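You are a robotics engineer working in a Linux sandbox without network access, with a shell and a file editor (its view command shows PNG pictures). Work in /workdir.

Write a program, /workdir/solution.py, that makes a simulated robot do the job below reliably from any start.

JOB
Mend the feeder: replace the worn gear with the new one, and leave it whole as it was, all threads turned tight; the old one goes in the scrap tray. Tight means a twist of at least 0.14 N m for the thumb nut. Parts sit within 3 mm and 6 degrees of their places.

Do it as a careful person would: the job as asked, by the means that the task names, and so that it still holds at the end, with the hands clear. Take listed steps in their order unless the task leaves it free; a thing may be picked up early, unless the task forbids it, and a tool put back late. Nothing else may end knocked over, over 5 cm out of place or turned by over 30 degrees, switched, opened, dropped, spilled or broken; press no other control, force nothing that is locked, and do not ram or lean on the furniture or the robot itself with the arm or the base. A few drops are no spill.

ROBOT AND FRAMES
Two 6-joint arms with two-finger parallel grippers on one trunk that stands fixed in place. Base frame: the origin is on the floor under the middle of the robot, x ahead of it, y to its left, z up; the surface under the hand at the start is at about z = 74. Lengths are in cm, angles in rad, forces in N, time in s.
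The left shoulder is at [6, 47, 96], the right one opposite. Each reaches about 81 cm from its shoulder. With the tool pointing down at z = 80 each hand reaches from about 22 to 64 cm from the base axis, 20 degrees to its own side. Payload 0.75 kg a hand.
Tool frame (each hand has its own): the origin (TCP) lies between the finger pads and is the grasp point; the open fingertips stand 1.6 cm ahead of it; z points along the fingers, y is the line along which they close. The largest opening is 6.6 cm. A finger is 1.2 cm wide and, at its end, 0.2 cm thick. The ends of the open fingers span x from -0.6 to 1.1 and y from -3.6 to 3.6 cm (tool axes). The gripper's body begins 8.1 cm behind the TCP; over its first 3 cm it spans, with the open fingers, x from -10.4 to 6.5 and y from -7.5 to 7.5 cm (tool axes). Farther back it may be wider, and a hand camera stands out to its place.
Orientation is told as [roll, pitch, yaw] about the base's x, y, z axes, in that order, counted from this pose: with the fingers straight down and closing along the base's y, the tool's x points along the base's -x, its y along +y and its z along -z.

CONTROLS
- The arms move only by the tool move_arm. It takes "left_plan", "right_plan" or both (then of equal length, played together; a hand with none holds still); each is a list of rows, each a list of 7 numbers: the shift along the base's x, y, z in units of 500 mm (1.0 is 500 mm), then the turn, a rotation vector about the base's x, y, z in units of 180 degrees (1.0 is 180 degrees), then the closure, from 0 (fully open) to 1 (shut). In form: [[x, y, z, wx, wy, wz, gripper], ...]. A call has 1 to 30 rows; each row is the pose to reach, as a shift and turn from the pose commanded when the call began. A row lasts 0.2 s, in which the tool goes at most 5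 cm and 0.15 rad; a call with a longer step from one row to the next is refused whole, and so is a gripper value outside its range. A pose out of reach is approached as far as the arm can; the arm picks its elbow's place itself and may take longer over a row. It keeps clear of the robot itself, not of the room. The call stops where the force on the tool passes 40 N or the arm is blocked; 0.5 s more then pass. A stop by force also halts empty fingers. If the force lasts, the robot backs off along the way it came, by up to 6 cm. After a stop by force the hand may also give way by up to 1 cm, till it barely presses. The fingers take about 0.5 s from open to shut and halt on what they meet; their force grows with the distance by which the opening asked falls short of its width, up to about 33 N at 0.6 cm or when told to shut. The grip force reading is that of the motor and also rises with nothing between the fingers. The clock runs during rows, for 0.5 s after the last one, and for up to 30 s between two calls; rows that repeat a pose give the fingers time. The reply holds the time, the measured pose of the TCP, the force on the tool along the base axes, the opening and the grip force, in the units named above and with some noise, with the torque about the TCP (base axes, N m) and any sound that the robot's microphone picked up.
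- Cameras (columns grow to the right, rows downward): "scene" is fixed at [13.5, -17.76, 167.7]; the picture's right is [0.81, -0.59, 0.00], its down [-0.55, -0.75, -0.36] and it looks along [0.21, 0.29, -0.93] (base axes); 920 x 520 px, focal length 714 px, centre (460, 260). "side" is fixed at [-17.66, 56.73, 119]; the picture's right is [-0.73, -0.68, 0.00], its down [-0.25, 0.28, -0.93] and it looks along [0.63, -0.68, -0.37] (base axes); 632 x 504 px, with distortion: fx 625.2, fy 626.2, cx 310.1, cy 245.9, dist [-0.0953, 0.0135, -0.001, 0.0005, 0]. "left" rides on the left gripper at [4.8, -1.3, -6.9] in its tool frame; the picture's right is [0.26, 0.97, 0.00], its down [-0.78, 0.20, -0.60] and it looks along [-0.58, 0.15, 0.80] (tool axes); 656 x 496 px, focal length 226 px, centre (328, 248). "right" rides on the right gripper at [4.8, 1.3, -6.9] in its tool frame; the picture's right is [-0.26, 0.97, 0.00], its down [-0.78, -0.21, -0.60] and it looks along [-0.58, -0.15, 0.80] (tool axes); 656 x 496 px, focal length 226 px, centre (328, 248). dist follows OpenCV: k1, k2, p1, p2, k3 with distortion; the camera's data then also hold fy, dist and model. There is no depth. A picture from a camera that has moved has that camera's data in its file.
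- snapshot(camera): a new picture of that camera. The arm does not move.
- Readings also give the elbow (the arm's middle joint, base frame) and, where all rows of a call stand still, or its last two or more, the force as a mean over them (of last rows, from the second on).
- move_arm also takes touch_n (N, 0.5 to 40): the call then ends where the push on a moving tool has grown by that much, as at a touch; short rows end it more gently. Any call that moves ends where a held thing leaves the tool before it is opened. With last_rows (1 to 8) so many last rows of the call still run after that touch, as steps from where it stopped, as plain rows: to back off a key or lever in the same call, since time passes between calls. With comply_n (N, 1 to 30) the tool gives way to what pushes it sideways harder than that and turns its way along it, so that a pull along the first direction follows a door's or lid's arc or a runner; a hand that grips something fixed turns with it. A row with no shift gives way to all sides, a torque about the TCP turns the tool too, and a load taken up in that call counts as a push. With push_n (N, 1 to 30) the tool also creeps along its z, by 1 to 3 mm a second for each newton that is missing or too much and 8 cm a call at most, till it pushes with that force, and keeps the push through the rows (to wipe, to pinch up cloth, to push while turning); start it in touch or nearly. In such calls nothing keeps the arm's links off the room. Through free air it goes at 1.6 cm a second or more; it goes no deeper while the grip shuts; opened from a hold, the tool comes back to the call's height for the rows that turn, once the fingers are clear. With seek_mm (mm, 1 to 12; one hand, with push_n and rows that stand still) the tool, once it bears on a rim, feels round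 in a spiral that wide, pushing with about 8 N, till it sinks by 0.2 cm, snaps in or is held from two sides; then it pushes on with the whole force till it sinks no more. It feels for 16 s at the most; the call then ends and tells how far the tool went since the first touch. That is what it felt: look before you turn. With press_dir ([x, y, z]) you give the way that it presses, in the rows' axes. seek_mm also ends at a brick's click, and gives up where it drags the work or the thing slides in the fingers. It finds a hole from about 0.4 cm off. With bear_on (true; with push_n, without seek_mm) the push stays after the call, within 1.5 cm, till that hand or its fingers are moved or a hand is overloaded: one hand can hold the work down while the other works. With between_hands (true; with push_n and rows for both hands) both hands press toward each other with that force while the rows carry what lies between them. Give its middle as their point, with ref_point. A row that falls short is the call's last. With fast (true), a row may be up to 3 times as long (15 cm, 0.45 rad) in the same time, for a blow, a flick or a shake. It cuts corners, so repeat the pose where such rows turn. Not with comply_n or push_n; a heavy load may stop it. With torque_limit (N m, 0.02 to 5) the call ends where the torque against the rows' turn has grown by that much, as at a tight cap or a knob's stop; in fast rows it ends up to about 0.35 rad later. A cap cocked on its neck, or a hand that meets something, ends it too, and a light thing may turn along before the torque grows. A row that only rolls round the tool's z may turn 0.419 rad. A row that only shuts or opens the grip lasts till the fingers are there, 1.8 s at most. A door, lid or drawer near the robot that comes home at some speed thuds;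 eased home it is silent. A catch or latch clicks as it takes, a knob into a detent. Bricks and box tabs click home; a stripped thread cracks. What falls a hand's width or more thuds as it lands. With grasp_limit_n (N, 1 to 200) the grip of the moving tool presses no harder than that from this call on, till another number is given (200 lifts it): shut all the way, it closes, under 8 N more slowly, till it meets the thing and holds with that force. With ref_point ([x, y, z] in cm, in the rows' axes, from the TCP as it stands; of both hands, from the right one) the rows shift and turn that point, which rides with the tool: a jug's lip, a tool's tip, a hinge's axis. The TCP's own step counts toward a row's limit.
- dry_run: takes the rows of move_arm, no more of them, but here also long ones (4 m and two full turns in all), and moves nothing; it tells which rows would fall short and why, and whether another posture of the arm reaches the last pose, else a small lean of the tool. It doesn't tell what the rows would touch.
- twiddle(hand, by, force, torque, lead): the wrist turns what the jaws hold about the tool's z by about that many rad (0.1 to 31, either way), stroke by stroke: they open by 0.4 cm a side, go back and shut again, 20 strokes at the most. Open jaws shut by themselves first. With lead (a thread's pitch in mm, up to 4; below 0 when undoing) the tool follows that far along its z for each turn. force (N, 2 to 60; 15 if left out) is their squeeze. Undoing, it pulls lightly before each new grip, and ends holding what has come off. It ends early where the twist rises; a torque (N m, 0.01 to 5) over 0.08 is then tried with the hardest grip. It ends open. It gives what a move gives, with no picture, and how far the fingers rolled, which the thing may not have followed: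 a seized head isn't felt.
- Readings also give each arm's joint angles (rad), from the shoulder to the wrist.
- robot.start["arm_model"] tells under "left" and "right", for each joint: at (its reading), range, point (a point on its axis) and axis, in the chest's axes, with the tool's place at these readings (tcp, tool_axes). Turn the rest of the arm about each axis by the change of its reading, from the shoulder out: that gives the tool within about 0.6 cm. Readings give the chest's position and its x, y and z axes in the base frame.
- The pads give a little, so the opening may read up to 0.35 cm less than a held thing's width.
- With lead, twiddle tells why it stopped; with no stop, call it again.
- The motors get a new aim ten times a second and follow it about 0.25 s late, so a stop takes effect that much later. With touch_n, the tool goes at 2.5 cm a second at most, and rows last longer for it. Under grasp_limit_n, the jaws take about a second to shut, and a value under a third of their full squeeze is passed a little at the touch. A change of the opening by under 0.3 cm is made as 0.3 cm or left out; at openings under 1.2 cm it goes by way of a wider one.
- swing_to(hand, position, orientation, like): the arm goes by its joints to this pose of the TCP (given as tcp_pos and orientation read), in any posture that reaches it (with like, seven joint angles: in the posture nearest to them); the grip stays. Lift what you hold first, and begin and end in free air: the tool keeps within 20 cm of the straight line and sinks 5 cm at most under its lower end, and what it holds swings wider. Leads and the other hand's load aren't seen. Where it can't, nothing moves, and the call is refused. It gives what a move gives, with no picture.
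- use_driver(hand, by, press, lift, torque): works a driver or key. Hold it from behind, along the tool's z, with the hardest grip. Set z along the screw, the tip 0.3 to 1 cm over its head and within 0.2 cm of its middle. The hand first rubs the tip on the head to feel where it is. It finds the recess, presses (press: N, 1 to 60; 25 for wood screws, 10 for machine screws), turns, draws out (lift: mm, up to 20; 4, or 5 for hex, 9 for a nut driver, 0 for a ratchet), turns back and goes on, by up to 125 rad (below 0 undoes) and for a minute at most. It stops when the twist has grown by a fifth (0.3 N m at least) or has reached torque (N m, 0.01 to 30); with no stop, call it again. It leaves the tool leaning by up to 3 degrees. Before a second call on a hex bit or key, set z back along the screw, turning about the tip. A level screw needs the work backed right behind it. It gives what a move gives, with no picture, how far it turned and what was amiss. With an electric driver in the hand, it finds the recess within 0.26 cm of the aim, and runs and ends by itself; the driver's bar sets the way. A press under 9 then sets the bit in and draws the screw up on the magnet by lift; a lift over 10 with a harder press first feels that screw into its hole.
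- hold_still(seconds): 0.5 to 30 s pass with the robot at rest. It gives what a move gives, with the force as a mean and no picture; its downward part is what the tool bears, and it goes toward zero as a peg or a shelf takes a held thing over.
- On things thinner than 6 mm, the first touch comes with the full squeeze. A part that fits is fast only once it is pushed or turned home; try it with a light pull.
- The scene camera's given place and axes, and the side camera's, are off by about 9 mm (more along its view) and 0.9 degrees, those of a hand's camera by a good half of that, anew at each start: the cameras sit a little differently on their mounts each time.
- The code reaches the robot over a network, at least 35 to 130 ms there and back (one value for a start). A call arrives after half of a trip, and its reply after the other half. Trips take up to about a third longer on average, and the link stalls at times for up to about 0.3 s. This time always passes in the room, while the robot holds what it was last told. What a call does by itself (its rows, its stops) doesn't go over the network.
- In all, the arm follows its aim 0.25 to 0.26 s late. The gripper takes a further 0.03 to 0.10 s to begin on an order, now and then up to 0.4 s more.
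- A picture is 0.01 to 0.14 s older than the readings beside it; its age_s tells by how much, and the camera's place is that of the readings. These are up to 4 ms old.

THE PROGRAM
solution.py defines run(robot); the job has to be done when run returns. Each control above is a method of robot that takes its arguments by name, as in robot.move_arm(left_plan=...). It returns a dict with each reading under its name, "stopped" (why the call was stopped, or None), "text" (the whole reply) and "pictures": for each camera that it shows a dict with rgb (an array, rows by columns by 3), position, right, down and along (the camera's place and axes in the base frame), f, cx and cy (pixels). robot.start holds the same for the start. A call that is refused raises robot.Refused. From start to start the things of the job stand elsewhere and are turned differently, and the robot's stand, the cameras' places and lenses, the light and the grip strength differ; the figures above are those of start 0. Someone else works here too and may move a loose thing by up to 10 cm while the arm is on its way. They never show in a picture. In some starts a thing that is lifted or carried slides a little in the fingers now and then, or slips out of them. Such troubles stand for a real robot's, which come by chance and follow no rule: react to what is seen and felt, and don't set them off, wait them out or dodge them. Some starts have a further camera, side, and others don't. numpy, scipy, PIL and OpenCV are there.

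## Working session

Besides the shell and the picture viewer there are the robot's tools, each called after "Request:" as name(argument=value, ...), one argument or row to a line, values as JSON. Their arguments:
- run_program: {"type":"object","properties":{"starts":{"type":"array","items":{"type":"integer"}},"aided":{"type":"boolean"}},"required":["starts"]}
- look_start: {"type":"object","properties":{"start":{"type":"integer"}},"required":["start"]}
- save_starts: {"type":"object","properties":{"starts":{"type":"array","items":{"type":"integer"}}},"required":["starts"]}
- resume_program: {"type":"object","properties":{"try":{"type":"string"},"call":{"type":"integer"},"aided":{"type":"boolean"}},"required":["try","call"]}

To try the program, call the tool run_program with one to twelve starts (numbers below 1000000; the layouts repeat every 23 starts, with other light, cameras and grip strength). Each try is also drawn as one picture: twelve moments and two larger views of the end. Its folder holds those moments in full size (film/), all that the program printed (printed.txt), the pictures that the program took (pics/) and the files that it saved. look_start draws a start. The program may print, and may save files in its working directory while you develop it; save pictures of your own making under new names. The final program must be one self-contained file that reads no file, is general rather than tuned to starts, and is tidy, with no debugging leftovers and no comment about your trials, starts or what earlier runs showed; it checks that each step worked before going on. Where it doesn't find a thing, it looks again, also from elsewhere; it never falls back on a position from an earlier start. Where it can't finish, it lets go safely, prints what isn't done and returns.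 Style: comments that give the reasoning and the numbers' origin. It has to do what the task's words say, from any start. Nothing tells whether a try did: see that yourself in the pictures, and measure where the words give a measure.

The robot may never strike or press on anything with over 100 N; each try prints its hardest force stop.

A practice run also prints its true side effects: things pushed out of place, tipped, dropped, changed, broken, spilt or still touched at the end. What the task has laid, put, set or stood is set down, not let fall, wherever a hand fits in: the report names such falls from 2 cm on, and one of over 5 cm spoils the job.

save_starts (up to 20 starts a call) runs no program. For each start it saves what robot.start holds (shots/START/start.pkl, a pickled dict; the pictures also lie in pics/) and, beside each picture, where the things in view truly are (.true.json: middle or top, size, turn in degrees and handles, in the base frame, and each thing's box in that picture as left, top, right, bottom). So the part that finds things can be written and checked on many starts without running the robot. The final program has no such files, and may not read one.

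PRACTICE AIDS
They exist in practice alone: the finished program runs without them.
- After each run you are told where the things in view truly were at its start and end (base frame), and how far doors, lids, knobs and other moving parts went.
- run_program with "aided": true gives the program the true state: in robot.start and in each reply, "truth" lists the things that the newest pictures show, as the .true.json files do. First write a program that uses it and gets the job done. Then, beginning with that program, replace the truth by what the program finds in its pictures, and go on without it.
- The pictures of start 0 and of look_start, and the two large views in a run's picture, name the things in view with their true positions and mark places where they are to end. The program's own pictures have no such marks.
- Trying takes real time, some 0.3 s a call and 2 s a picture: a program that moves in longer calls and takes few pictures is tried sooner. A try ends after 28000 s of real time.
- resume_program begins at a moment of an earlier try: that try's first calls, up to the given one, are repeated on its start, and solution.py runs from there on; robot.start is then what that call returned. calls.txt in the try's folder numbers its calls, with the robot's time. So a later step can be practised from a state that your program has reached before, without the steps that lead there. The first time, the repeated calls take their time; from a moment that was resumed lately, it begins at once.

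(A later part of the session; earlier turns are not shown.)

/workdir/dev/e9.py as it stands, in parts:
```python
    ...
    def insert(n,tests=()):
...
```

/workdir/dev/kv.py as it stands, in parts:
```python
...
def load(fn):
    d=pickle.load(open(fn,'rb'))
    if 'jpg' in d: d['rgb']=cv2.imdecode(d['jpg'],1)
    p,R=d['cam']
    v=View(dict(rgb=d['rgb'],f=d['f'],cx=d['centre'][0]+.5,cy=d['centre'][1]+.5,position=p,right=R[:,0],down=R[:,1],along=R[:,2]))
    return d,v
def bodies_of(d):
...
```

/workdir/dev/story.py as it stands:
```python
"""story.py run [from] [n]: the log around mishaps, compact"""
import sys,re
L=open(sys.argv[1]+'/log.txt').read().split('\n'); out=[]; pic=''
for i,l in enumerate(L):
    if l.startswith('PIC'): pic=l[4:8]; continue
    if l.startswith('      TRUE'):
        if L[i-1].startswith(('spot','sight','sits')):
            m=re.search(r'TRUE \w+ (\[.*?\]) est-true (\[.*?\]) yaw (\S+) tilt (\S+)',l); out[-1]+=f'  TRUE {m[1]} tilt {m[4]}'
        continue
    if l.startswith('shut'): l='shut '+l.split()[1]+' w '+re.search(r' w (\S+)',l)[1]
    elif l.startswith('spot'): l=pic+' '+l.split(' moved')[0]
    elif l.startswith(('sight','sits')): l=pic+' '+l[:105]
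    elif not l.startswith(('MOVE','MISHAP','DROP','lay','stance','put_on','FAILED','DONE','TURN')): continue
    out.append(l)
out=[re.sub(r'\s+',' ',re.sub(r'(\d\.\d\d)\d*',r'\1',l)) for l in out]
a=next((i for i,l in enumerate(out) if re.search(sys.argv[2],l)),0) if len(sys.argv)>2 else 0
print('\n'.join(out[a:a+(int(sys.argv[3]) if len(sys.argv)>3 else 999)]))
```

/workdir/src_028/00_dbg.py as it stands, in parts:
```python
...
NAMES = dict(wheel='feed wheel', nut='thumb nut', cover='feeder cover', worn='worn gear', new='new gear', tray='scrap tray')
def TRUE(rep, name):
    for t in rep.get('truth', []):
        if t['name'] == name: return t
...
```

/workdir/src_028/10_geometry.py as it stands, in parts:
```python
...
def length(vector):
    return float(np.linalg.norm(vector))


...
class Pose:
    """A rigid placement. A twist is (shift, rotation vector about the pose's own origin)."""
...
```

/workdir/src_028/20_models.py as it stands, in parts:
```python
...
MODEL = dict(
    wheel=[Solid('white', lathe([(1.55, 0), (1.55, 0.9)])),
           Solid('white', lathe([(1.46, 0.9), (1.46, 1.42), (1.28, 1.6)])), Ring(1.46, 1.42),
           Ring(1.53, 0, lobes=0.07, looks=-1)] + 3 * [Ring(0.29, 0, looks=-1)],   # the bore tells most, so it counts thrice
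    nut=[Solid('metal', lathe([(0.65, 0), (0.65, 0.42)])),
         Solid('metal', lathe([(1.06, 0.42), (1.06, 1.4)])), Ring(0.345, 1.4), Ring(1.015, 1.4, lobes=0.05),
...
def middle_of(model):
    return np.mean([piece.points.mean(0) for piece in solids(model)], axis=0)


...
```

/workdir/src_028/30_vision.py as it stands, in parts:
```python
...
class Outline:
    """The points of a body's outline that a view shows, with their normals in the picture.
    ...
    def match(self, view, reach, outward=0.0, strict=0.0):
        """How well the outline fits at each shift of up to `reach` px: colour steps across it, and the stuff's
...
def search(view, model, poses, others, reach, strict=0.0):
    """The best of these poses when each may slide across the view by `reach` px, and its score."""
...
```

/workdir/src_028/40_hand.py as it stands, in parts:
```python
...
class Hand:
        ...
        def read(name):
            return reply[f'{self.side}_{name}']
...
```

Request:
run_program(
  starts=[1067,1068,1069,1070,1071,1072,1073,1074],
  aided=true,
)

```text
start 1067: the program ran to its end; ended at 582 s after 399 calls; force stops 0; side effects: ff worn was dropped, not set down; picture: runs/029_start1067/film.png
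truly, at the start (base frame, cm): new gear middle [29.9, 15.5, 75.4], turned -106.0 degrees; feeder cover middle [46.0, 10.0, 81.6], turned -90.0 degrees; thumb nut middle [46.0, 6.7, 82.7], turned -90.0 degrees; feed wheel middle [46.0, 10.0, 83.2], turned -90.0 degrees; worn gear middle [46.0, 10.0, 80.0], turned -90.0 degrees; scrap tray top [43.6, -6.0, 74.4], turned -31.0 degrees; scrap tray middle [43.6, -6.0, 75.1], turned -31.0 degrees; blue fuse middle [42.5, 40.2, 75.8], turned -90.0 degrees; spares dish middle [29.9, 15.5, 74.6], turned -106.0 degrees; terminal block middle [48.0, 40.2, 75.8], turned -90.0 degrees; red fuse middle [42.5, 45.8, 75.8], turned -90.0 degrees; module stand middle [48.0, 43.0, 74.7], turned -90.0 degrees; terminal block middle [48.0, 45.8, 75.8], turned -90.0 degrees; memory card middle [53.5, 43.0, 76.2], turned -90.0 degrees; feeder leaflet middle [70.0, 16.4, 87.3], turned -86.0 degrees
truly, at the end (base frame, cm): new gear middle [29.8, 15.6, 75.4], turned -107.0 degrees; feeder cover middle [34.5, 9.2, 74.4], turned -99.0 degrees; thumb nut middle [39.1, 9.4, 74.7], turned 23.0 degrees; feed wheel middle [38.0, 6.4, 74.8], turned -117.0 degrees; worn gear middle [41.7, 9.9, 75.0], turned -49.0 degrees; scrap tray top [43.6, -6.0, 74.4], turned -31.0 degrees; red fuse middle [42.5, 45.8, 75.8], turned -90.0 degrees; blue fuse middle [42.5, 40.2, 75.8], turned -90.0 degrees; terminal block middle [48.0, 45.8, 75.8], turned -90.0 degrees; terminal block middle [48.0, 40.2, 75.8], turned -90.0 degrees; fan bridge middle [32.0, 64.0, 74.7], turned -87.0 degrees; module stand middle [48.0, 43.0, 74.7], turned -90.0 degrees; memory card middle [53.5, 43.0, 76.2], turned -90.0 degrees; printer controller middle [48.5, 64.0,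 76.5], turned -90.0 degrees; spares dish middle [29.6, 15.7, 74.6], turned -109.0 degrees
Trying again: the feed wheel was dropped.
Trying again: the thumb nut was dropped.
Trying again: the cover was dropped.
Trying again: the worn gear was dropped.
Trying again: the worn gear is not where it was.
Trying again: the fingers have no proper hold of the worn gear.
Trying again: the worn gear is not where it was.
Trying again: the worn gear is not where it was.
Trying again: the worn gear is not where it was.
Trying again: the fingers came down on something at the worn gear.
Trying again: the worn gear is not where it was.
Trying again: the worn gear is not where it was.
Trying again: the worn gear is not where it was.
Trying again: the worn gear is not where it was.
Trying again: the worn gear is not to be seen.
Not finished: the worn gear is not to be seen.
Not done: find the worn gear; scrap the worn gear; put on the new gear; put on the cover; put on the thumb nut; fasten the thumb nut; put on the feed wheel; fasten the feed wheel

start 1068: the program ran to its end; ended at 734 s after 546 calls; force stops 0; side effects: none; picture: runs/029_start1068/film.png
truly, at the start (base frame, cm): new gear middle [32.7, 9.4, 75.4], turned -90.0 degrees; feeder cover middle [41.0, 0.0, 81.6], turned -90.0 degrees; thumb nut middle [41.0, -3.3, 82.7], turned -90.0 degrees; feed wheel middle [41.0, 0.0, 83.2], turned -90.0 degrees; scrap tray top [33.9, -18.2, 74.4], turned -60.0 degrees; scrap tray middle [33.9, -18.2, 75.1], turned -60.0 degrees; spares dish middle [32.7, 9.4, 74.6], turned -90.0 degrees; blue fuse middle [37.5, 30.2, 75.8], turned -90.0 degrees; terminal block middle [43.0, 30.2, 75.8], turned -90.0 degrees; feeder leaflet middle [63.1, -2.3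, 87.3], turned -99.0 degrees; red fuse middle [37.5, 35.8, 75.8], turned -90.0 degrees; module stand middle [43.0, 33.0, 74.7], turned -90.0 degrees; terminal block middle [43.0, 35.8, 75.8], turned -90.0 degrees; memory card middle [48.5, 33.0, 76.2], turned -90.0 degrees
truly, at the end (base frame, cm): new gear middle [41.0, 0.0, 80.0], turned -91.0 degrees; feeder cover middle [41.0, 0.0, 81.6], turned -90.0 degrees; thumb nut middle [24.2, -18.2, 74.7], turned -80.0 degrees; feed wheel middle [23.7, -7.2, 74.8], turned 147.0 degrees; worn gear middle [34.1, -18.1, 75.4], turned -91.0 degrees; scrap tray top [34.0, -18.3, 74.4], turned -59.0 degrees; red fuse middle [37.5, 35.8, 75.8], turned -90.0 degrees; fan bridge middle [27.0, 54.0, 74.7], turned -87.0 degrees; terminal block middle [43.0, 35.8, 75.8], turned -90.0 degrees; blue fuse middle [37.5, 30.2, 75.8], turned -90.0 degrees; terminal block middle [43.0, 30.2, 75.8], turned -90.0 degrees; printer controller middle [43.5, 54.0, 76.5], turned -90.0 degrees; module stand middle [43.0, 33.0, 74.7], turned -90.0 degrees; memory card middle [48.5, 33.0, 76.2], turned -90.0 degrees; stepper driver middle [38.5, 71.6, 75.7], turned -86.0 degrees; scrap tray middle [34.0, -18.3, 75.1], turned -59.0 degrees
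Trying again: the feed wheel was dropped.
Trying again: the thumb nut was dropped.
Trying again: the cover was dropped.
Trying again: the thumb nut is not where it was.
Trying again: the thumb nut is not where it was.
Trying again: the thumb nut is not where it was.
Trying again: it is not clear how the thumb nut lies.
Trying again: the thumb nut is not where it was.
Trying again: the thumb nut is not where it was.
Trying again: it is not clear how the thumb nut lies.
Trying again: the thumb nut is not where it was.
Trying again: the thumb nut is not where it was.
Trying again: the thumb nut is not where it was.
Trying again: the thumb nut is not where it was.
Trying again: the thumb nut is not to be seen.
Not finished: all tries to get clear of the thumb nut have failed.
Not done: get clear of the thumb nut; find the thumb nut; put on the thumb nut; fasten the thumb nut; put on the feed wheel; fasten the feed wheel

start 1069: the program ran to its end; ended at 797 s after 720 calls; force stops 0; side effects: ff worn was dropped, not set down; picture: runs/029_start1069/film.png
truly, at the start (base frame, cm): new gear middle [31.0, 28.2, 75.4], turned -62.0 degrees; feeder cover middle [46.0, 15.0, 81.6], turned -90.0 degrees; thumb nut middle [46.0, 11.7, 82.7], turned -90.0 degrees; feed wheel middle [46.0, 15.0, 83.2], turned -90.0 degrees; worn gear middle [46.0, 15.0, 80.0], turned -90.0 degrees; scrap tray top [43.5, 4.5, 74.4], turned -119.0 degrees; scrap tray middle [43.5, 4.5, 75.1], turned -119.0 degrees; spares dish middle [31.0, 28.2, 74.6], turned -62.0 degrees; blue fuse middle [42.5, 45.2, 75.8], turned -90.0 degrees; terminal block middle [48.0, 45.2, 75.8], turned -90.0 degrees; red fuse middle [42.5, 50.8, 75.8], turned -90.0 degrees; module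 stand middle [48.0, 48.0, 74.7], turned -90.0 degrees; terminal block middle [48.0, 50.8, 75.8], turned -90.0 degrees; memory card middle [53.5, 48.0, 76.2], turned -90.0 degrees
truly, at the end (base frame, cm): new gear middle [46.0, 15.0, 80.0], turned -62.0 degrees; feeder cover middle [46.0, 15.0, 81.6], turned -90.0 degrees; thumb nut middle [46.0, 11.7, 82.7], turned -100.0 degrees; feed wheel middle [46.0, 15.0, 83.2], turned -79.0 degrees; worn gear middle [43.7, 5.1, 75.4], turned -60.0 degrees; scrap tray top [43.5, 4.5, 74.4], turned -119.0 degrees; blue fuse middle [42.5, 45.2, 75.8], turned -90.0 degrees; red fuse middle [42.5, 50.8, 75.8], turned -90.0 degrees; spares dish middle [31.0, 28.2, 74.6], turned -62.0 degrees; terminal block middle [48.0, 45.2, 75.8], turned -90.0 degrees; terminal block middle [48.0, 50.8, 75.8], turned -90.0 degrees; module stand middle [48.0, 48.0, 74.7], turned -90.0 degrees; memory card middle [53.5, 48.0, 76.2], turned -90.0 degrees; printer controller middle [48.5, 69.0, 76.5], turned -90.0 degrees
Trying again: the thumb nut was dropped.
Trying again: the worn gear was dropped.
Trying again: the feed wheel was dropped.

start 1070: the program ran to its end; ended at 988 s after 846 calls; force stops 0; side effects: none; picture: runs/029_start1070/film.png
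truly, at the start (base frame, cm): new gear middle [50.1, 26.4, 75.4], turned -118.0 degrees; feeder cover middle [46.0, 10.0, 81.6], turned -90.0 degrees; thumb nut middle [46.0, 6.7, 82.7], turned -90.0 degrees; feed wheel middle [46.0, 10.0, 83.2], turned -90.0 degrees; worn gear middle [46.0, 10.0, 80.0], turned -90.0 degrees; scrap tray top [33.3, 13.0, 74.4], turned 141.0 degrees; scrap tray middle [33.3, 13.0, 75.1], turned 141.0 degrees; blue fuse middle [42.5, 40.2, 75.8], turned -90.0 degrees; spares dish middle [50.1, 26.4, 74.6], turned -118.0 degrees; terminal block middle [48.0, 40.2, 75.8], turned -90.0 degrees; red fuse middle [42.5, 45.8, 75.8], turned -90.0 degrees; module stand middle [48.0, 43.0, 74.7], turned -90.0 degrees; terminal block middle [48.0, 45.8, 75.8], turned -90.0 degrees; memory card middle [53.5, 43.0, 76.2], turned -90.0 degrees
truly, at the end (base frame, cm): new gear middle [46.0, 10.0, 80.0], turned -119.0 degrees; feeder cover middle [46.1, 9.9, 81.6], turned -90.0 degrees; thumb nut middle [46.0, 6.7, 82.7], turned -149.0 degrees; feed wheel middle [46.0, 10.0, 83.2], turned 3.0 degrees; worn gear middle [33.0, 13.2, 75.4], turned -90.0 degrees; scrap tray top [33.2, 13.0, 74.4], turned 141.0 degrees; red fuse middle [42.5, 45.8, 75.8], turned -90.0 degrees; blue fuse middle [42.5, 40.2, 75.8], turned -90.0 degrees; terminal block middle [48.0, 45.8, 75.8], turned -90.0 degrees; terminal block middle [48.0, 40.2, 75.8], turned -90.0 degrees; module stand middle [48.0, 43.0, 74.7], turned -90.0 degrees; fan bridge middle [32.0, 64.0, 74.7], turned -87.0 degrees; memory card middle [53.5, 43.0, 76.2], turned -90.0 degrees; spares dish middle [50.0, 26.4, 74.6], turned -118.0 degrees; printer controller middle [48.5, 64.0, 76.5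], turned -90.0 degrees; scrap tray middle [33.2, 13.0, 75.1], turned 141.0 degrees
Trying again: the new gear was dropped.
Trying again: the new gear is not where it was.
Trying again: the thumb nut was dropped.
Trying again: the feed wheel was dropped.

start 1071: the program ran to its end; ended at 988 s after 816 calls; force stops 0; side effects: none; picture: runs/029_start1071/film.png
truly, at the start (base frame, cm): new gear middle [28.9, 1.9, 75.4], turned -96.0 degrees; feeder cover middle [41.0, -5.0, 81.6], turned -90.0 degrees; thumb nut middle [41.0, -8.3, 82.7], turned -90.0 degrees; feed wheel middle [41.0, -5.0, 83.2], turned -90.0 degrees; worn gear middle [41.0, -5.0, 80.0], turned -90.0 degrees; scrap tray top [41.9, 7.6, 74.4], turned -66.0 degrees; spares dish middle [28.9, 1.9, 74.6], turned -96.0 degrees; blue fuse middle [37.5, 25.2, 75.8], turned -90.0 degrees; scrap tray middle [41.9, 7.6, 75.1], turned -66.0 degrees; terminal block middle [43.0, 25.2, 75.8], turned -90.0 degrees; red fuse middle [37.5, 30.8, 75.8], turned -90.0 degrees; feeder leaflet middle [65.1, -8.6, 87.3], turned -90.0 degrees; terminal block middle [43.0, 30.8, 75.8], turned -90.0 degrees; module stand middle [43.0, 28.0, 74.7], turned -90.0 degrees; memory card middle [48.5, 28.0, 76.2], turned -90.0 degrees
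truly, at the end (base frame, cm): new gear middle [41.0, -5.0, 80.0], turned -97.0 degrees; feeder cover middle [41.0, -5.0, 81.6], turned -90.0 degrees; thumb nut middle [41.0, -8.3, 82.7], turned 35.0 degrees; feed wheel middle [41.0, -5.0, 83.2], turned -74.0 degrees; worn gear middle [41.9, 7.7, 75.4], turned 166.0 degrees; scrap tray top [41.9, 7.6, 74.4], turned -66.0 degrees; fan bridge middle [27.0, 49.0, 74.7], turned -87.0 degrees; red fuse middle [37.5, 30.8, 75.8], turned -90.0 degrees; printer controller middle [43.5, 49.0, 76.5], turned -90.0 degrees; terminal block middle [43.0, 30.8, 75.8], turned -90.0 degrees; blue fuse middle [37.5, 25.2, 75.8], turned -90.0 degrees; module stand middle [43.0, 28.0, 74.7], turned -90.0 degrees; terminal block middle [43.0, 25.2, 75.8], turned -90.0 degrees; stepper driver middle [38.5, 66.6, 75.7], turned -86.0 degrees; memory card middle [48.5, 28.0, 76.2], turned -90.0 degrees; stepper driver middle [43.9, 66.6, 75.7], turned -98.0 degrees
Trying again: the thumb nut was dropped.
Trying again: the cover was dropped.
Trying again: the worn gear was dropped.
Trying again: the worn gear is not where it was.
Trying again: the feed wheel was dropped.

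start 1072: the program ran to its end; ended at 758 s after 549 calls; force stops 0; side effects: ff worn was dropped, not set down; picture: runs/029_start1072/film.png
truly, at the start (base frame, cm): new gear middle [27.8, 19.8, 75.4], turned -103.0 degrees; feeder cover middle [36.0, 10.0, 81.6], turned -90.0 degrees; thumb nut middle [36.0, 6.7, 82.7], turned -90.0 degrees; feed wheel middle [36.0, 10.0, 83.2], turned -90.0 degrees; worn gear middle [36.0, 10.0, 80.0], turned -90.0 degrees; scrap tray top [37.1, -6.3, 74.4], turned -55.0 degrees; scrap tray middle [37.1, -6.3, 75.1], turned -55.0 degrees; memory card middle [43.5, 43.0, 76.2], turned -90.0 degrees; terminal block middle [38.0, 40.2, 75.8], turned -90.0 degrees; terminal block middle [38.0, 45.8, 75.8], turned -90.0 degrees; blue fuse middle [32.5, 40.2, 75.8], turned -90.0 degrees; module stand middle [38.0, 43.0, 74.7], turned -90.0 degrees; red fuse middle [32.5, 45.8, 75.8], turned -90.0 degrees; feeder leaflet middle [59.0, 15.4, 87.3], turned -87.0 degrees; controller leaflet middle [62.4, 64.0, 87.3], turned -90.0 degrees; printer controller middle [38.5, 64.0, 76.5], turned -90.0 degrees
truly, at the end (base frame, cm): new gear middle [36.0, 10.0, 80.0], turned -103.0 degrees; feeder cover middle [33.8, 21.6, 75.3], turned -90.0 degrees; thumb nut middle [36.5, 25.9, 74.7], turned 148.0 degrees; feed wheel middle [37.1, 18.8, 74.8], turned -88.0 degrees; worn gear middle [38.2, -5.1, 75.4], turned -149.0 degrees; scrap tray top [37.6, -6.8, 74.4], turned -57.0 degrees; red fuse middle [32.5, 45.8, 75.8], turned -90.0 degrees; blue fuse middle [32.5, 40.2, 75.8], turned -90.0 degrees; terminal block middle [38.0, 45.8, 75.8], turned -90.0 degrees; terminal block middle [38.0, 40.2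, 75.8], turned -90.0 degrees; module stand middle [38.0, 43.0, 74.7], turned -90.0 degrees; memory card middle [43.5, 43.0, 76.2], turned -90.0 degrees; fan bridge middle [22.0, 64.0, 74.7], turned -87.0 degrees; printer controller middle [38.5, 64.0, 76.5], turned -90.0 degrees; spares dish middle [28.0, 19.5, 74.6], turned -103.0 degrees; controller leaflet middle [62.4, 64.0, 87.3], turned -90.0 degrees
Trying again: the feed wheel was dropped.
Trying again: the thumb nut was dropped.
Trying again: the left wrist was stopped.
Trying again: the cover was dropped.
Trying again: the worn gear was dropped.
Trying again: the fingers came down on something at the cover.
Trying again: the fingers came down on something at the cover.
Trying again: there is no room for the gripper at the cover.
Trying again: the fingers came down on something at the cover.
Trying again: the cover is not where it was.
Trying again: the cover is not to be seen.
Trying again: the fingers came down on something at the cover.
Trying again: the fingers came down on something at the cover.
Trying again: the fingers came down on something at the cover.
Trying again: there is no room for the gripper at the cover.
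Trying again: the fingers came down on something at the cover.
Trying again: the cover is not where it was.
Not finished: all tries to get clear of the cover have failed.
Not done: get clear of the cover; find the cover; put on the cover; put on the thumb nut; fasten the thumb nut; put on the feed wheel; fasten the feed wheel

start 1073: the program ran to its end; ended at 544 s after 400 calls; force stops 0; side effects: none; picture: runs/029_start1073/film.png
truly, at the start (base frame, cm): new gear middle [28.1, 27.2, 75.4], turned -78.0 degrees; feeder cover middle [41.0, 15.0, 81.6], turned -90.0 degrees; thumb nut middle [41.0, 11.7, 82.7], turned -90.0 degrees; feed wheel middle [41.0, 15.0, 83.2], turned -90.0 degrees; worn gear middle [41.0, 15.0, 80.0], turned -90.0 degrees; scrap tray top [36.5, -1.5, 74.4], turned -64.0 degrees; scrap tray middle [36.5, -1.5, 75.1], turned -64.0 degrees; spares dish middle [28.1, 27.2, 74.6], turned -78.0 degrees; feeder leaflet middle [63.6, 17.1, 87.3], turned -82.0 degrees; blue fuse middle [37.5, 45.2, 75.8], turned -90.0 degrees; terminal block middle [43.0, 45.2, 75.8], turned -90.0 degrees; red fuse middle [37.5, 50.8, 75.8], turned -90.0 degrees; module stand middle [43.0, 48.0, 74.7], turned -90.0 degrees; terminal block middle [43.0, 50.8, 75.8], turned -90.0 degrees; memory card middle [48.5, 48.0, 76.2], turned -90.0 degrees
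truly, at the end (base frame, cm): 
Trying again: the thumb nut was dropped.
Trying again: the cover was dropped.
Trying again: the worn gear was dropped.
Trying again: the worn gear is not where it was.
Trying again: the worn gear is not where it was.
Trying again: the worn gear is not where it was.
Trying again: the worn gear is not where it was.
Trying again: the worn gear is not where it was.
Trying again: the worn gear is not where it was.
Trying again: the worn gear is not where it was.
Trying again: the worn gear is not where it was.
Trying again: the worn gear is not where it was.
Trying again: the worn gear is not where it was.
Not finished: all tries to scrap the worn gear have failed.
Not done: scrap the worn gear; put on the new gear; put on the cover; put on the thumb nut; fasten the thumb nut; put on the feed wheel; fasten the feed wheel

start 1074: the program ran to its end; ended at 1069 s after 939 calls; force stops 0; side effects: ff worn was dropped, not set down; picture: runs/029_start1074/film.png
truly, at the start (base frame, cm): new gear middle [41.0, 13.2, 75.4], turned -97.0 degrees; feeder cover middle [46.0, -5.0, 81.6], turned -90.0 degrees; thumb nut middle [46.0, -8.3, 82.7], turned -90.0 degrees; feed wheel middle [46.0, -5.0, 83.2], turned -90.0 degrees; worn gear middle [46.0, -5.0, 80.0], turned -90.0 degrees; scrap tray top [36.5, -4.7, 74.4], turned -72.0 degrees; scrap tray middle [36.5, -4.7, 75.1], turned -72.0 degrees; spares dish middle [41.0, 13.2, 74.6], turned -97.0 degrees; blue fuse middle [42.5, 25.2, 75.8], turned -90.0 degrees; terminal block middle [48.0, 25.2, 75.8], turned -90.0 degrees; red fuse middle [42.5, 30.8, 75.8], turned -90.0 degrees; feeder leaflet middle [67.7, -7.6, 87.3], turned -76.0 degrees; module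 stand middle [48.0, 28.0, 74.7], turned -90.0 degrees; terminal block middle [48.0, 30.8, 75.8], turned -90.0 degrees; memory card middle [53.5, 28.0, 76.2], turned -90.0 degrees
truly, at the end (base frame, cm): new gear middle [46.0, -5.0, 80.0], turned -99.0 degrees; feeder cover middle [46.0, -5.0, 81.6], turned 90.0 degrees; thumb nut middle [46.0, -8.3, 82.7], turned 122.0 degrees; feed wheel middle [46.0, -5.0, 83.2], turned -91.0 degrees; worn gear middle [38.2, -6.8, 75.4], turned -120.0 degrees; scrap tray top [36.3, -4.6, 74.4], turned -72.0 degrees; fan bridge middle [32.0, 49.0, 74.7], turned -87.0 degrees; red fuse middle [42.5, 30.8, 75.8], turned -90.0 degrees; printer controller middle [48.5, 49.0, 76.5], turned -90.0 degrees; terminal block middle [48.0, 30.8, 75.8], turned -90.0 degrees; blue fuse middle [42.5, 25.2, 75.8], turned -90.0 degrees; stepper driver middle [43.5, 66.6, 75.7], turned -86.0 degrees; module stand middle [48.0, 28.0, 74.7], turned -90.0 degrees; terminal block middle [48.0, 25.2, 75.8], turned -90.0 degrees; stepper driver middle [48.9, 66.6, 75.7], turned -98.0 degrees; stepper driver middle [43.5, 71.4, 75.7], turned 85.0 degrees
Trying again: the thumb nut was dropped.
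Trying again: the worn gear was dropped.
Trying again: the new gear was dropped.
Trying again: the cover was dropped.
Trying again: it is not clear how the thumb nut lies.
Trying again: it is not clear how the thumb nut lies.
Trying again: the thumb nut is not where it was.
Trying again: the feed wheel was dropped.
```

```bash
cd /workdir; python3 dev/story.py runs/029_start1067 'DROP worn' 32; echo; python3 dev/story.py runs/029_start1068 'put on nut' 26; echo; python3 dev/story.py runs/029_start1073 'DROP worn' 14;  echo; python3 dev/story.py runs/029_start1072 'DROP nut' 20
```

```text
DROP worn [-11.11 -8.54 13.91]
MISHAP the worn gear was dropped #206
MOVE get clear of worn #206
MOVE find worn #212
k016 sight worn ['0.78 [-7.53 -5.01]', '0.78 [-7.53 -5. ]', '0.60 [-7.53 -5. ]', '0.60 [-21.04 3.89]', '0. TRUE [-4.3 -0.1 0.01] tilt 0
MOVE scrap worn #215
stance worn yaw -135.10 lean 5.00 to axis 5.00 room 0.46 cost 8.00
k019 spot worn 0.92 tilt 0.00 [-7.49 -5.06 0.01] TRUE [-4.3 -0.1 0.01] tilt 0
MISHAP the worn gear is not where it was #227
MOVE get clear of worn #227
MOVE find worn #233
k020 sight worn ['0.65 [-7.53 -5.01]', '0.61 [-7.44 -5.01]', '0.57 [-12.12 7.97]', '0.56 [-12.12 8. ]', ' TRUE [-4.3 -0.1 0.01] tilt 0
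MOVE scrap worn #237
stance worn yaw -135.10 lean 5.00 to axis 5.00 room 0.46 cost 8.04
k021 spot worn 1.06 tilt 0.00 [-7.47 -5.05 0.01] TRUE [-4.3 -0.1 0.01] tilt 0
k022 spot worn 1.05 tilt 0.00 [-7.48 -5.03 0. ] TRUE [-4.3 -0.1 0.01] tilt 0
shut #255 w 0.00
MISHAP the fingers have no proper hold of the worn gear #255
MOVE get clear of worn #255
MOVE find worn #263
k023 sight worn ['0.60 [-21.03 3.88]', '0.55 [-12.09 7.99]', '0.55 [-12.1 8.02]', '0.46 [-17.86 10.48] TRUE [-4.3 -0.1 0.01] tilt 0
MOVE scrap worn #267
stance worn yaw -75.15 lean 0.22 to axis 0.22 room 1.48 cost 0.45
k024 spot worn 0.82 tilt 96.00 [-21.12 4.26 1.14] TRUE [-4.3 -0.1 0.01] tilt 0
MISHAP the worn gear is not where it was #271
MOVE get clear of worn #271
MOVE find worn #275
k025 sight worn ['0.57 [-12.12 8. ]', '0.52 [-11.88 7.62]', '0.51 [-18.07 9.72]', '0.50 [-17.24 9.29] TRUE [-4.3 -0.1 0.01] tilt 0
MOVE scrap worn #278
stance worn yaw -105.15 lean 0.00 to axis 0.00 room 1.77 cost 0.26
k026 spot worn 0.82 tilt 96.00 [-12.1 5.09 1.12] TRUE [-4.3 -0.1 0.01] tilt 0
MISHAP the worn gear is not where it was #282

MOVE put on nut #376
stance nut yaw -179.53 lean 6.69 to axis 6.69 room 1.80 cost 2.53
k035 spot nut 0.68 tilt 90.00 [-16.68 -5.73 1.09] TRUE [-16.8 -18.2 0.01] tilt 180
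MISHAP the thumb nut is not where it was #381
MOVE get clear of nut #381
MOVE find nut #386
k036 sight nut ['0.81 [-18.35 -8.37]', '0.72 [-15.94 -6.43]', '0.70 [-15.7 -18.17]', '0.68 [-16.59 -5.96]' TRUE [-16.8 -18.2 0.01] tilt 180
MOVE put on nut #390
stance nut yaw 0.45 lean 0.56 to axis 0.56 room 2.53 cost 1.69
k037 spot nut 0.66 tilt 90.00 [-17.63 -8.68 1.11] TRUE [-16.8 -18.2 0.01] tilt 180
MISHAP the thumb nut is not where it was #394
MOVE get clear of nut #394
MOVE find nut #398
k038 sight nut ['0.71 [-15.94 -6.44]', '0.68 [-15.69 -18.14]', '0.68 [-16.54 -5.98]', '0.67 [-18.35 -8.37]' TRUE [-16.8 -18.2 0.01] tilt 180
MOVE put on nut #401
stance nut yaw -179.53 lean 6.63 to axis 6.63 room 1.81 cost 2.53
k039 spot nut 0.62 tilt 90.00 [-16.93 -7.18 1.09] TRUE [-16.8 -18.2 0.01] tilt 180
MISHAP the thumb nut is not where it was #406
MOVE get clear of nut #406
MOVE find nut #411
k040 sight nut ['0.69 [-15.7 -18.15]', '0.66 [-18.36 -8.37]', '0.57 [-15.94 -6.43]', '0.56 [-16.64 -18.27]' TRUE [-16.8 -18.2 0.01] tilt 180
MOVE put on nut #415
stance nut yaw 0.47 lean 7.54 to axis 7.54 room 1.20 cost 4.44
k041 spot nut 1.38 tilt 0.00 [-16.61 -18.25 -0.08] TRUE [-16.8 -18.2 0.01] tilt 180
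k042 spot nut 1.30 tilt 180.00 [-16.53 -18.33 1.36] TRUE [-16.8 -18.2 0.01] tilt 180
MISHAP it is not clear how the thumb nut lies #425

DROP worn [ -3.6 -11.93 14.55]
MISHAP the worn gear was dropped #201
MOVE get clear of worn #201
MOVE find worn #206
k017 sight worn ['0.91 [-19.35 -6.64]', '0.74 [-19.35 -6.64]', '0.53 [-12.87 -3.03]', '0.41 [-15.05 -2.19]
MOVE scrap worn #209
stance worn yaw 0.02 lean 4.00 to axis 4.00 room 2.46 cost 2.13
k020 spot worn 1.86 tilt 0.00 [-19.49 -6.68 0.04]
k021 spot worn 1.75 tilt 0.00 [-19.54 -6.7 0.09]
shut #231 w 1.48
lay worn [-13.98 -10.4 0. ] -89.98 lean 3.85 tilt 0.00 margin 2.00 False room 4.61
k023 spot worn 1.89 tilt 0.00 [-13.87 -10.16 -0.04]
MOVE scrap worn #252
stance worn yaw -89.98 lean 0.00 to axis 0.00 room 2.46 cost 0.00

DROP nut [-0.02 -0.96 13.3 ]
MISHAP the thumb nut was dropped #127
MOVE get clear of nut #127
k009 sits nut 1.63 46 [0.01 0. 0.46] TRUE [ 0. -3.3 8.51] tilt 0
MOVE take off nut #135
shut #151 w 2.05
MISHAP the left wrist was stopped #152
MOVE get clear of nut #152
k012 sits nut 1.68 45 [ 0.01 -0.01 0.45] TRUE [ 0. -3.3 8.51] tilt 0
MOVE take off nut #160
shut #176 w 2.07
lay nut [ 0.67 15.9 0. ] -90.79 lean 0.23 tilt 0.00 margin 2.00 False room 4.30
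k016 spot nut 1.48 tilt 0.00 [ 0.68 15.97 -0. ] TRUE [ 0.4 15.9 0.01] tilt 0
MOVE take off cover #199
shut #215 w 3.32
lay cover [-5.33 20.9 0. ] -90.79 lean 0.03 tilt 0.00 margin 2.00 False room 6.54
DROP cover [-5.14 20.42 13.79]
MISHAP the cover was dropped #225
MOVE get clear of cover #225
MOVE find cover #229
```

```bash
cd /workdir; python3 dev/story.py runs/029_start1073 'shut #231' 14 | tail -9; grep -A14 'MOVE take off nut #135' runs/029_start1072/log.txt | tail -3 | cut -c1-200;  grep -B4 'MISHAP the left wrist' runs/029_start1072/log.txt | cut -c1-300; python3 dev/kv.py v/u2.png 2 1.0 - runs/029_start1067/k016* runs/029_start1068/k036* runs/029_start1072/k017* runs/029_start1073/k025*
```

```text
k024 spot worn 0.06 tilt 96.00 [-15.37 -12.92 1.05]
MISHAP the worn gear is not where it was #258
MOVE get clear of worn #258
MOVE find worn #263
k025 sight worn ['0.88 [-21.25 -9.84]', '0.88 [-21.28 -9.84]', '0.72 [-21.28 -9.84]', '0.72 [-21.25 -9.84]
MOVE scrap worn #266
stance worn yaw 0.02 lean 4.00 to axis 4.00 room 1.12 cost 4.42
k026 spot worn 0.93 tilt 96.00 [-18.59 -6.56 1.06]
MISHAP the worn gear is not where it was #270
   step #149 p [-0.03 -3.35  9.18] off [ 0.02 -0.05] lean [-0.1  0.3] B 3.0 F [-1 -1] tw -0.10 w 3.28 q2 1.34 lead [ 1 -6 -5 -1  4  4]
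   step #150 p [-0.06 -3.35  8.98] off [-0.01 -0.05] lean [-0.   0.2] B 2.3 F [0 1] tw -0.08 w 3.28 q2 1.34 lead [ 1 -6 -5 -2  5  5]
shut #151 p [-0.03 -3.31  8.96] off [ 0.02 -0.01] lean [-0.1  0.2] B 4.6 F [ 1 -1] tw 0.02 w 2.05 q2 1.34 lead [ 1 -7 -5  0  5  4]
   step #149 p [-0.03 -3.35  9.18] off [ 0.02 -0.05] lean [-0.1  0.3] B 3.0 F [-1 -1] tw -0.10 w 3.28 q2 1.34 lead [ 1 -6 -5 -1  4  4]
   step #150 p [-0.06 -3.35  8.98] off [-0.01 -0.05] lean [-0.   0.2] B 2.3 F [0 1] tw -0.08 w 3.28 q2 1.34 lead [ 1 -6 -5 -2  5  5]
shut #151 p [-0.03 -3.31  8.96] off [ 0.02 -0.01] lean [-0.1  0.2] B 4.6 F [ 1 -1] tw 0.02 w 2.05 q2 1.34 lead [ 1 -7 -5  0  5  4]
NOTE 152 left stopped in row 6 (left hand): the held thing left the tool; the commanded pose is now the measured one ['stopped in row 6 (left hand): the held thing left the tool; the commanded pose is now the measured one']
MISHAP the left wrist was stopped #152
```

View /workdir/v/u2.png

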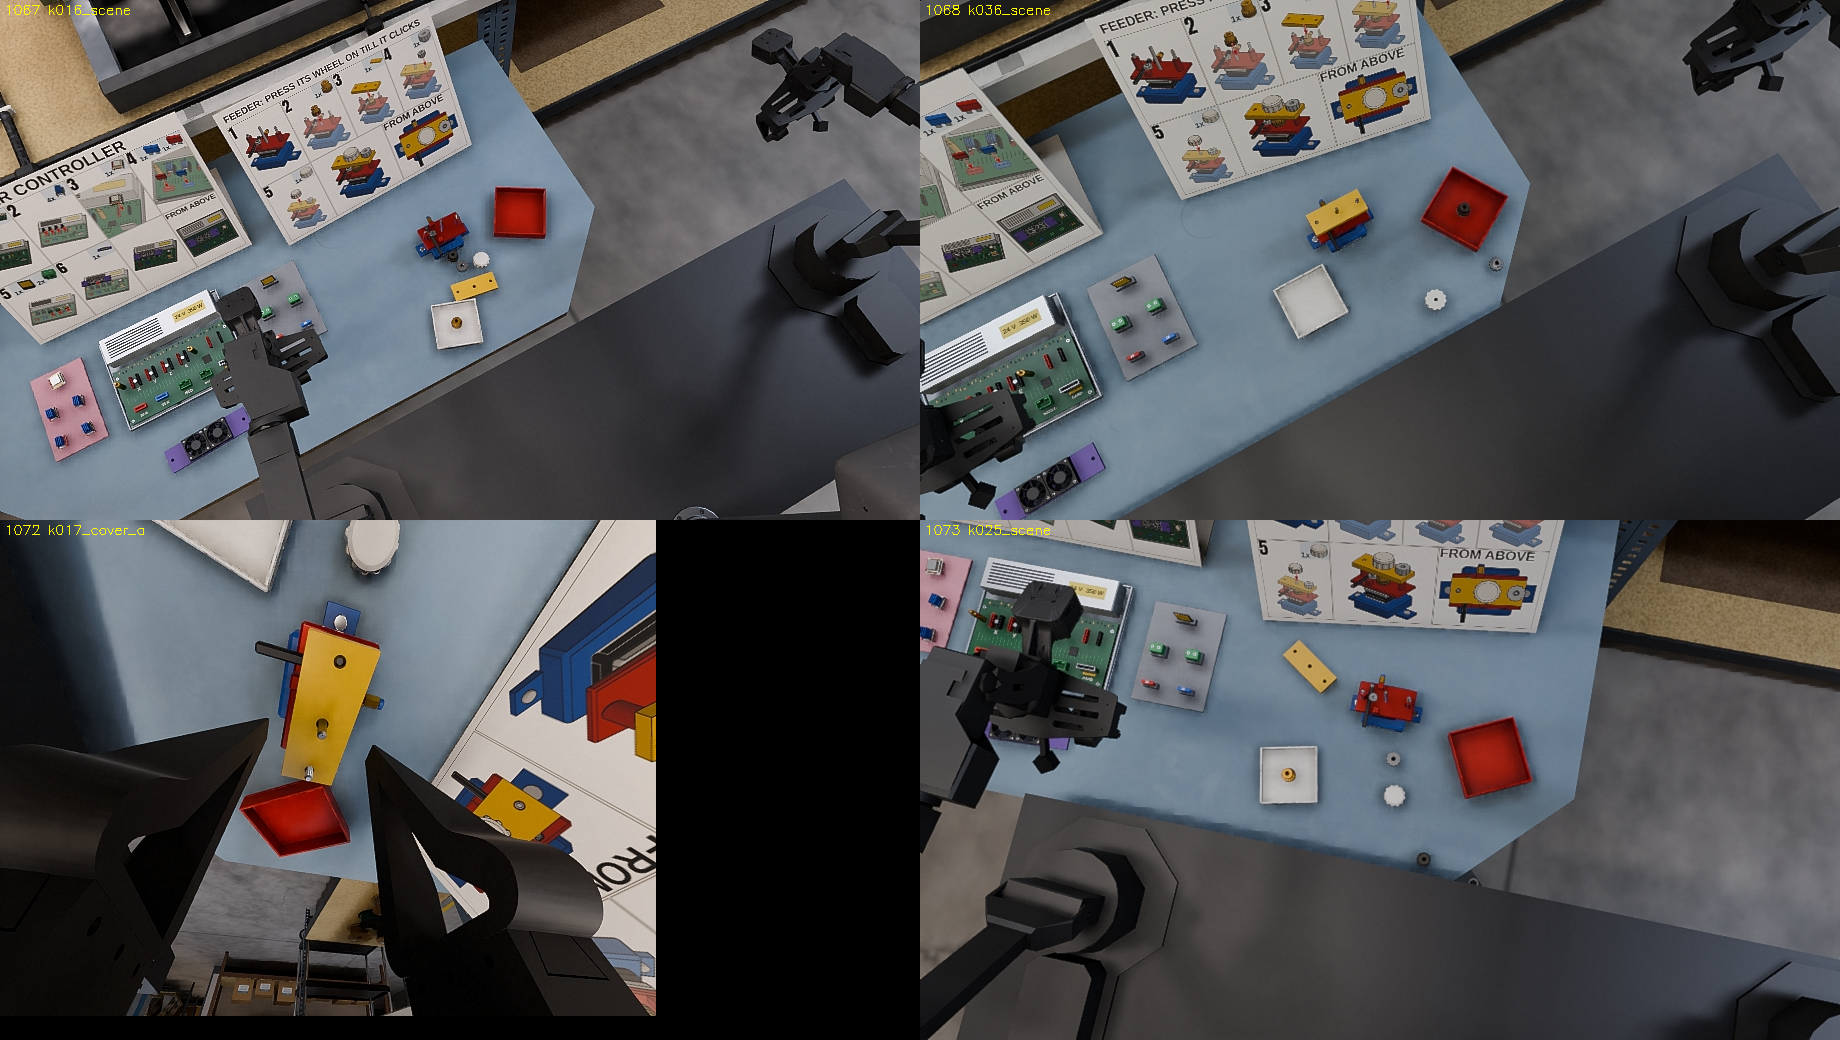

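```bash
cd /workdir; ls runs/029_start1072 | grep cover_a | tr '\n' ' '; OV=0 python3 dev/kv.py v/u2.png 3 1.0 130,60,560,420 runs/029_start1073/k026* runs/029_start1068/k041* runs/029_start1068/k042* runs/029_start1068/k035* runs/029_start1067/k021* $(ls runs/029_start1072/k*cover_a.pkl | sed -n 2p); python3 dev/story.py runs/029_start1072 'put on cover' 8; python3 dev/story.py runs/029_start1068 'not clear' 16;
```

```text
k017_cover_a.pkl k029_cover_a.pkl k032_cover_a.pkl k036_cover_a.pkl k041_cover_a.pkl k047_cover_a.pkl k050_cover_a.pkl k053_cover_a.pkl k057_cover_a.pkl k062_cover_a.pkl MOVE put on cover #330
stance cover yaw -94.48 lean 0.00 to axis 0.00 room 0.75 cost 4.55
k029 spot cover 1.33 tilt 0.00 [-2.41 11.8 -0.04] TRUE [-2.5 11.9 0.8] tilt 32
k030 spot cover 1.27 tilt 0.00 [-2.4 11.83 -0.19] TRUE [-2.5 11.9 0.8] tilt 32
MISHAP the fingers came down on something at the cover #346
MOVE get clear of cover #346
MOVE find cover #350
k031 sight cover ['0.73 [-1.7 12.15]', '0.72 [-1.7 12.15]', '0.57 [-1.7 12.15]', '0.56 [-1.7 12.15]', '0.4 TRUE [-2.4 11.8 0.9] tilt 34
MISHAP it is not clear how the thumb nut lies #425
MOVE get clear of nut #425
MOVE find nut #429
k043 sight nut ['0.64 [-18.36 -8.37]', '0.58 [-15.67 -18.08]', '0.53 [-15.93 -6.43]', '0.49 [-16.59 -5.96]' TRUE [-16.8 -18.2 0.01] tilt 180
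MOVE put on nut #432
stance nut yaw 0.45 lean 0.54 to axis 0.54 room 2.53 cost 1.69
k044 spot nut 0.66 tilt 90.00 [-17.64 -8.71 1.11] TRUE [-16.8 -18.2 0.01] tilt 180
MISHAP the thumb nut is not where it was #436
MOVE get clear of nut #436
MOVE find nut #440
k045 sight nut ['0.56 [-15.93 -6.43]', '0.53 [-16.54 -5.98]', '0.52 [-15.69 -18.13]', '0.52 [-18.36 -8.36]' TRUE [-16.8 -18.2 0.01] tilt 180
MOVE put on nut #443
stance nut yaw -179.53 lean 6.67 to axis 6.67 room 1.80 cost 2.53
k046 spot nut 0.66 tilt 90.00 [-16.72 -5.69 1.08] TRUE [-16.8 -18.2 0.01] tilt 180
MISHAP the thumb nut is not where it was #448
MOVE get clear of nut #448
```

View /workdir/v/u2.png

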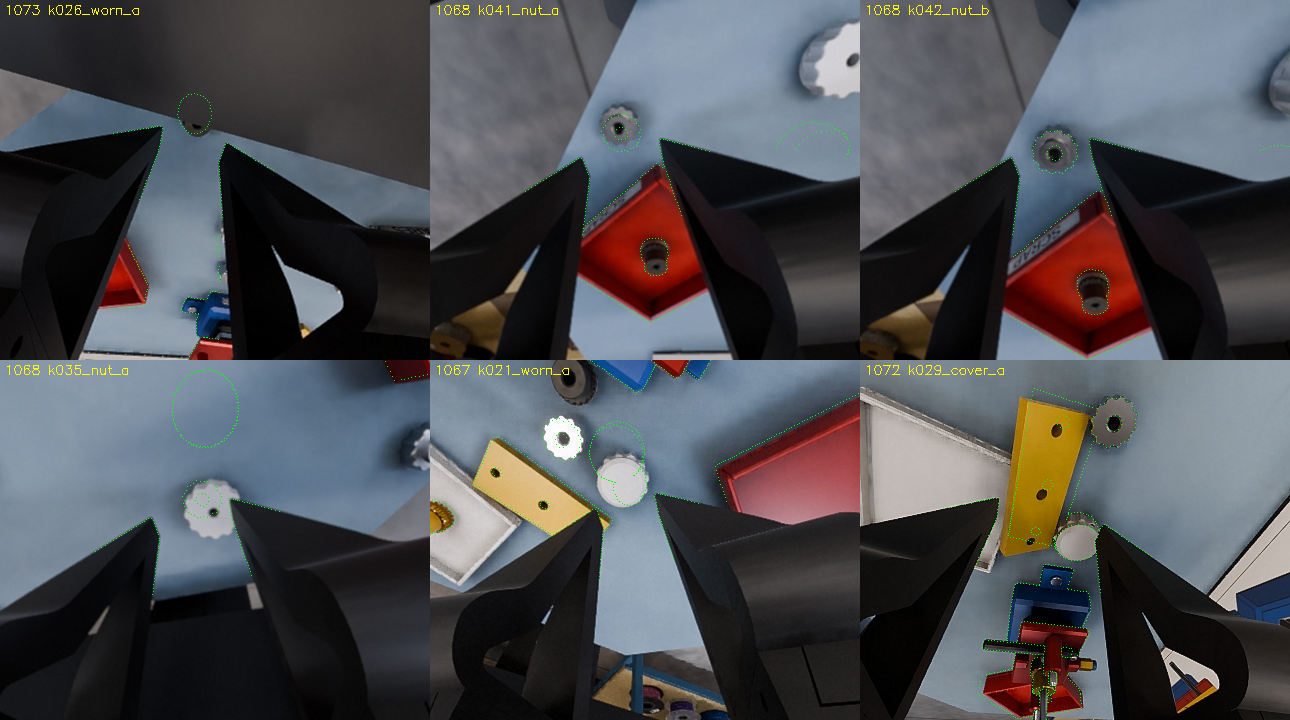

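```bash
cd /workdir; python3 - <<'E'
import glob,re
for r in sorted(glob.glob('runs/0[012]*')):
    try: L=open(r+'/log.txt').read().split('\n')
    except: continue
    if any(l.startswith('DROP') for l in L) and not any('slipped out' in l for l in L): continue
    for i,l in enumerate(L):
        if l.startswith('MISHAP') and 'slipped out' in l:
            mv=[x for x in L[:i] if x.startswith('MOVE')][-1]
            note=[x for x in L[:i] if x.startswith('NOTE')][-1][:60]
            pic=[x for x in L[:i] if x.startswith('PIC')][-1]
            nx=next((x for x in L[i:] if x.startswith('   step')),'')
            tr=next((x for x in L[i:] if 'TRUE' in x),'')
            m=re.search(r'TRUE (\w+ \[.*?\]).*tilt (\d+) est',tr)
            print(r[5:], mv[5:], pic[4:], note[5:], re.sub(r'\s+',' ',nx)[5:36], '|', m and m.groups())
E
```

```text
017_start0 worn tray #196 k017_worn_b 228 left stopped in row 12 (left hand): the held thing   #230 p [-14.82 -9.62 5.45] off | ('worn [-14.4   -8.7    0.01]', '0')
024_start1018 take off cover #158 k013_cover_b 186 left stopped in row 12 (left hand): the held thing   #188 p [ 0.33 15.32 4.4 ] off  | ('cover [ 1.  15.5  0. ]', '0')
024_start1019 put on cover #358 k033_cover_b 378 right stopped in row 6 (right hand): the held thing  #380 p [-13.54 -7.73 12.81] of | ('cover [-12.2  -9.5   0. ]', '0')
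024_start1025 take off wheel #3 k006_wheel_lay 39 right stopped in row 1 (right hand): the held thing   #41 p [-11.14 -3.3 3.8 ] off [ | ('wheel [-11.4  -3.4  -0. ]', '0')
024_start1027 put on new #235 k021_new_b 257 left stopped in row 5 (left hand): the held thing l  #259 p [-11.3 10.68 13.81] off | ('new [-13.9   11.9    0.41]', '0')
024_start1033 scrap worn #213 k017_worn_b 240 left stopped in row 5 (left hand): the held thing l  #242 p [-5.91 -4.53 13.15] off | None
025_start1035 put on new #296 k027_new_b 318 left stopped in row 11 (left hand): the held thing   #320 p [-1.32 0.6 13.8 ] off [ | ('new [-5.   10.3   0.01]', '103')
025_start1035 put on new #360 k034_new_b 387 left stopped in row 1 (left hand): the held thing l  #389 p [-4.31 10.2 3.49] off [ | ('new [-4.4  10.4   0.11]', '90')
025_start1039 scrap worn #204 k017_worn_b 32 right None ['heard: pop']  #227 p [ 0.1 -0.54 8.3 ] off [ | ('worn [0.   0.   5.01]', '0')
025_start1041 scrap worn #240 k024_worn_b 271 right stopped in row 5 (right hand): the held thing  #273 p [-11.17 -10.05 12.91] o | ('worn [-14.4   -8.5    0.11]', '90')
025_start1044 put on nut #424 k039_nut_b 445 left stopped in row 4 (left hand): the held thing l  #447 p [-5.79 10.04 11.58] off | ('nut [-9.5  12.3   0.01]', '180')
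028_start1057 take off nut #50 k009_nut_b 139 left stopped in row 30 (left hand): the held thing   #141 p [-1.98 9.77 13.44] off  | ('nut [-3.7   9.6   0.01]', '0')
```

```bash
cd /workdir; cat > dev/c7.py <<'E'
"""c7.py globs: does a loose thing show at its stored place in scene pictures"""
import sys, os; sys.path.insert(0,'/workdir/dev')
args=sys.argv[1:]
import kv; from kv import *
from multiprocessing import Pool
def one(fn):
    d,v=load(fn); out=[]
    if 'F' not in d or not d.get('truth'): return out
    F=Pose(*d['F'])
    cov=[x for x in pickle.load(open(glob.glob(os.path.dirname(fn)+'/k001*')[0],'rb'))['truth'] if x['name']=='feed wheel']
    if not cov: return out
    cov=cov[0]['centre']
    for name in list(d['loose']):
        t=TRUE(d,NAMES[name])
        if not t or 'centre' not in t and 'top' not in t: continue
        c=np.array(t.get('centre',t.get('top')))+F.p-[round(cov[0]),round(cov[1]),74]
        at=d['loose'].pop(name); P=Pose(*at); others=bodies_of(d); d['loose'][name]=at
        dist=length((P@middle_of(MODEL[name])-c)[:2])
        o=Outline(v,MODEL[name],P,others,fine=False)
        out.append((name,dist,o.match(v,5).max(),o.match(v,5,strict=1).max(),len(o.points),t.get('tilt'),fn))
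        # same place in the first picture: it is not there
        if name not in ('tray','new'):
            v0=load(glob.glob(os.path.dirname(fn)+'/k001*')[0])[1]
            out.append((name,99,o.match(v0,5).max(),o.match(v0,5,strict=1).max(),len(o.points),0,fn))
    return out
if __name__=='__main__':
    fs=[f for g in args for f in sorted(glob.glob(g)) if f.endswith('_scene.pkl')]
    with Pool(2) as p: res=[r for rs in p.map(one,fs,8) for r in rs]
    for name in MODEL:
        for there in (1,0):
            R=sorted([r for r in res if r[0]==name and (r[1]<0.6 if there else r[1]>1.3)],key=lambda r:r[3]*(1 if there else -1))
            seen=set(); R2=[r for r in R if (k:=os.path.dirname(r[6])) not in seen and not seen.add(k)]
            print(name,there,len(R2),' '.join(f'[{r[2]:.2f} {r[3]:.2f} N{r[4]} d{r[1]:.1f} t{r[5]} {r[6][14:23]}]' for r in R2[:4]))
E
python3 dev/c7.py 'runs/02[456789]*/k*'
```

```text
wheel 1 24 [0.66 0.32 N26 d0.1 t0 1053/k012] [1.00 0.71 N26 d0.2 t0 1064/k027] [0.94 0.73 N26 d0.2 t0 1047/k015] [1.00 0.73 N24 d0.4 t0 1072/k059]
wheel 0 26 [0.93 0.74 N24 d1.7 t0 1067/k038] [0.35 0.09 N28 d1.9 t0 1073/k011] [0.09 0.04 N29 d99.0 t0 1054/k009] [0.08 0.04 N25 d99.0 t0 1058/k039]
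nut 1 18 [0.86 0.41 N26 d0.3 t90 1069/k017] [0.71 0.50 N25 d0.2 t0 1018/k022] [0.74 0.51 N23 d0.2 t0 1067/k046] [0.75 0.56 N26 d0.2 t0 1041/k025]
nut 0 21 [0.73 0.48 N26 d11.5 t180 1068/k012] [0.27 0.09 N26 d99.0 t0 1052/k013] [0.29 0.09 N26 d99.0 t0 1050/k016] [0.09 0.05 N25 d99.0 t0 1018/k014]
cover 1 16 [1.00 0.91 N25 d0.1 t0 1067/k023] [0.99 0.91 N29 d0.1 t0 1027/k022] [0.99 0.92 N26 d0.1 t0 1051/k015] [0.99 0.93 N32 d0.3 t0 1050/k020]
cover 0 18 [0.61 0.54 N28 d2.6 t12 1053/k020] [0.12 0.06 N24 d99.0 t0 1072/k022] [0.10 0.05 N25 d99.0 t0 1067/k016] [0.04 0.02 N26 d99.0 t0 1018/k022]
worn 1 42 [0.96 0.59 N18 d0.1 t103 1047/k064] [0.98 0.60 N16 d0.2 t103 1074/k023] [1.00 0.78 N15 d0.3 t180 1072/k059] [1.00 0.79 N16 d0.3 t180 1051/k025]
worn 0 43 [0.44 0.13 N16 d99.0 t0 1074/k023] [0.17 0.08 N17 d99.0 t0 1043/k055] [0.17 0.07 N16 d99.0 t0 1053/k032] [0.17 0.07 N16 d99.0 t0 1051/k025]
new 1 19 [0.82 0.54 N25 d0.0 t0 1074/k018] [0.80 0.56 N18 d0.0 t103 1047/k093] [0.86 0.69 N26 d0.2 t0 1057/k010] [0.96 0.74 N26 d0.2 t0 1025/k007]
new 0 0 
tray 1 46 [0.82 0.76 N62 d0.4 tNone 1053/k032] [0.87 0.80 N47 d0.4 tNone 1046/k049] [0.86 0.82 N53 d0.2 tNone 1047/k047] [0.92 0.84 N52 d0.1 tNone 1062/k055]
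tray 0 0 
```

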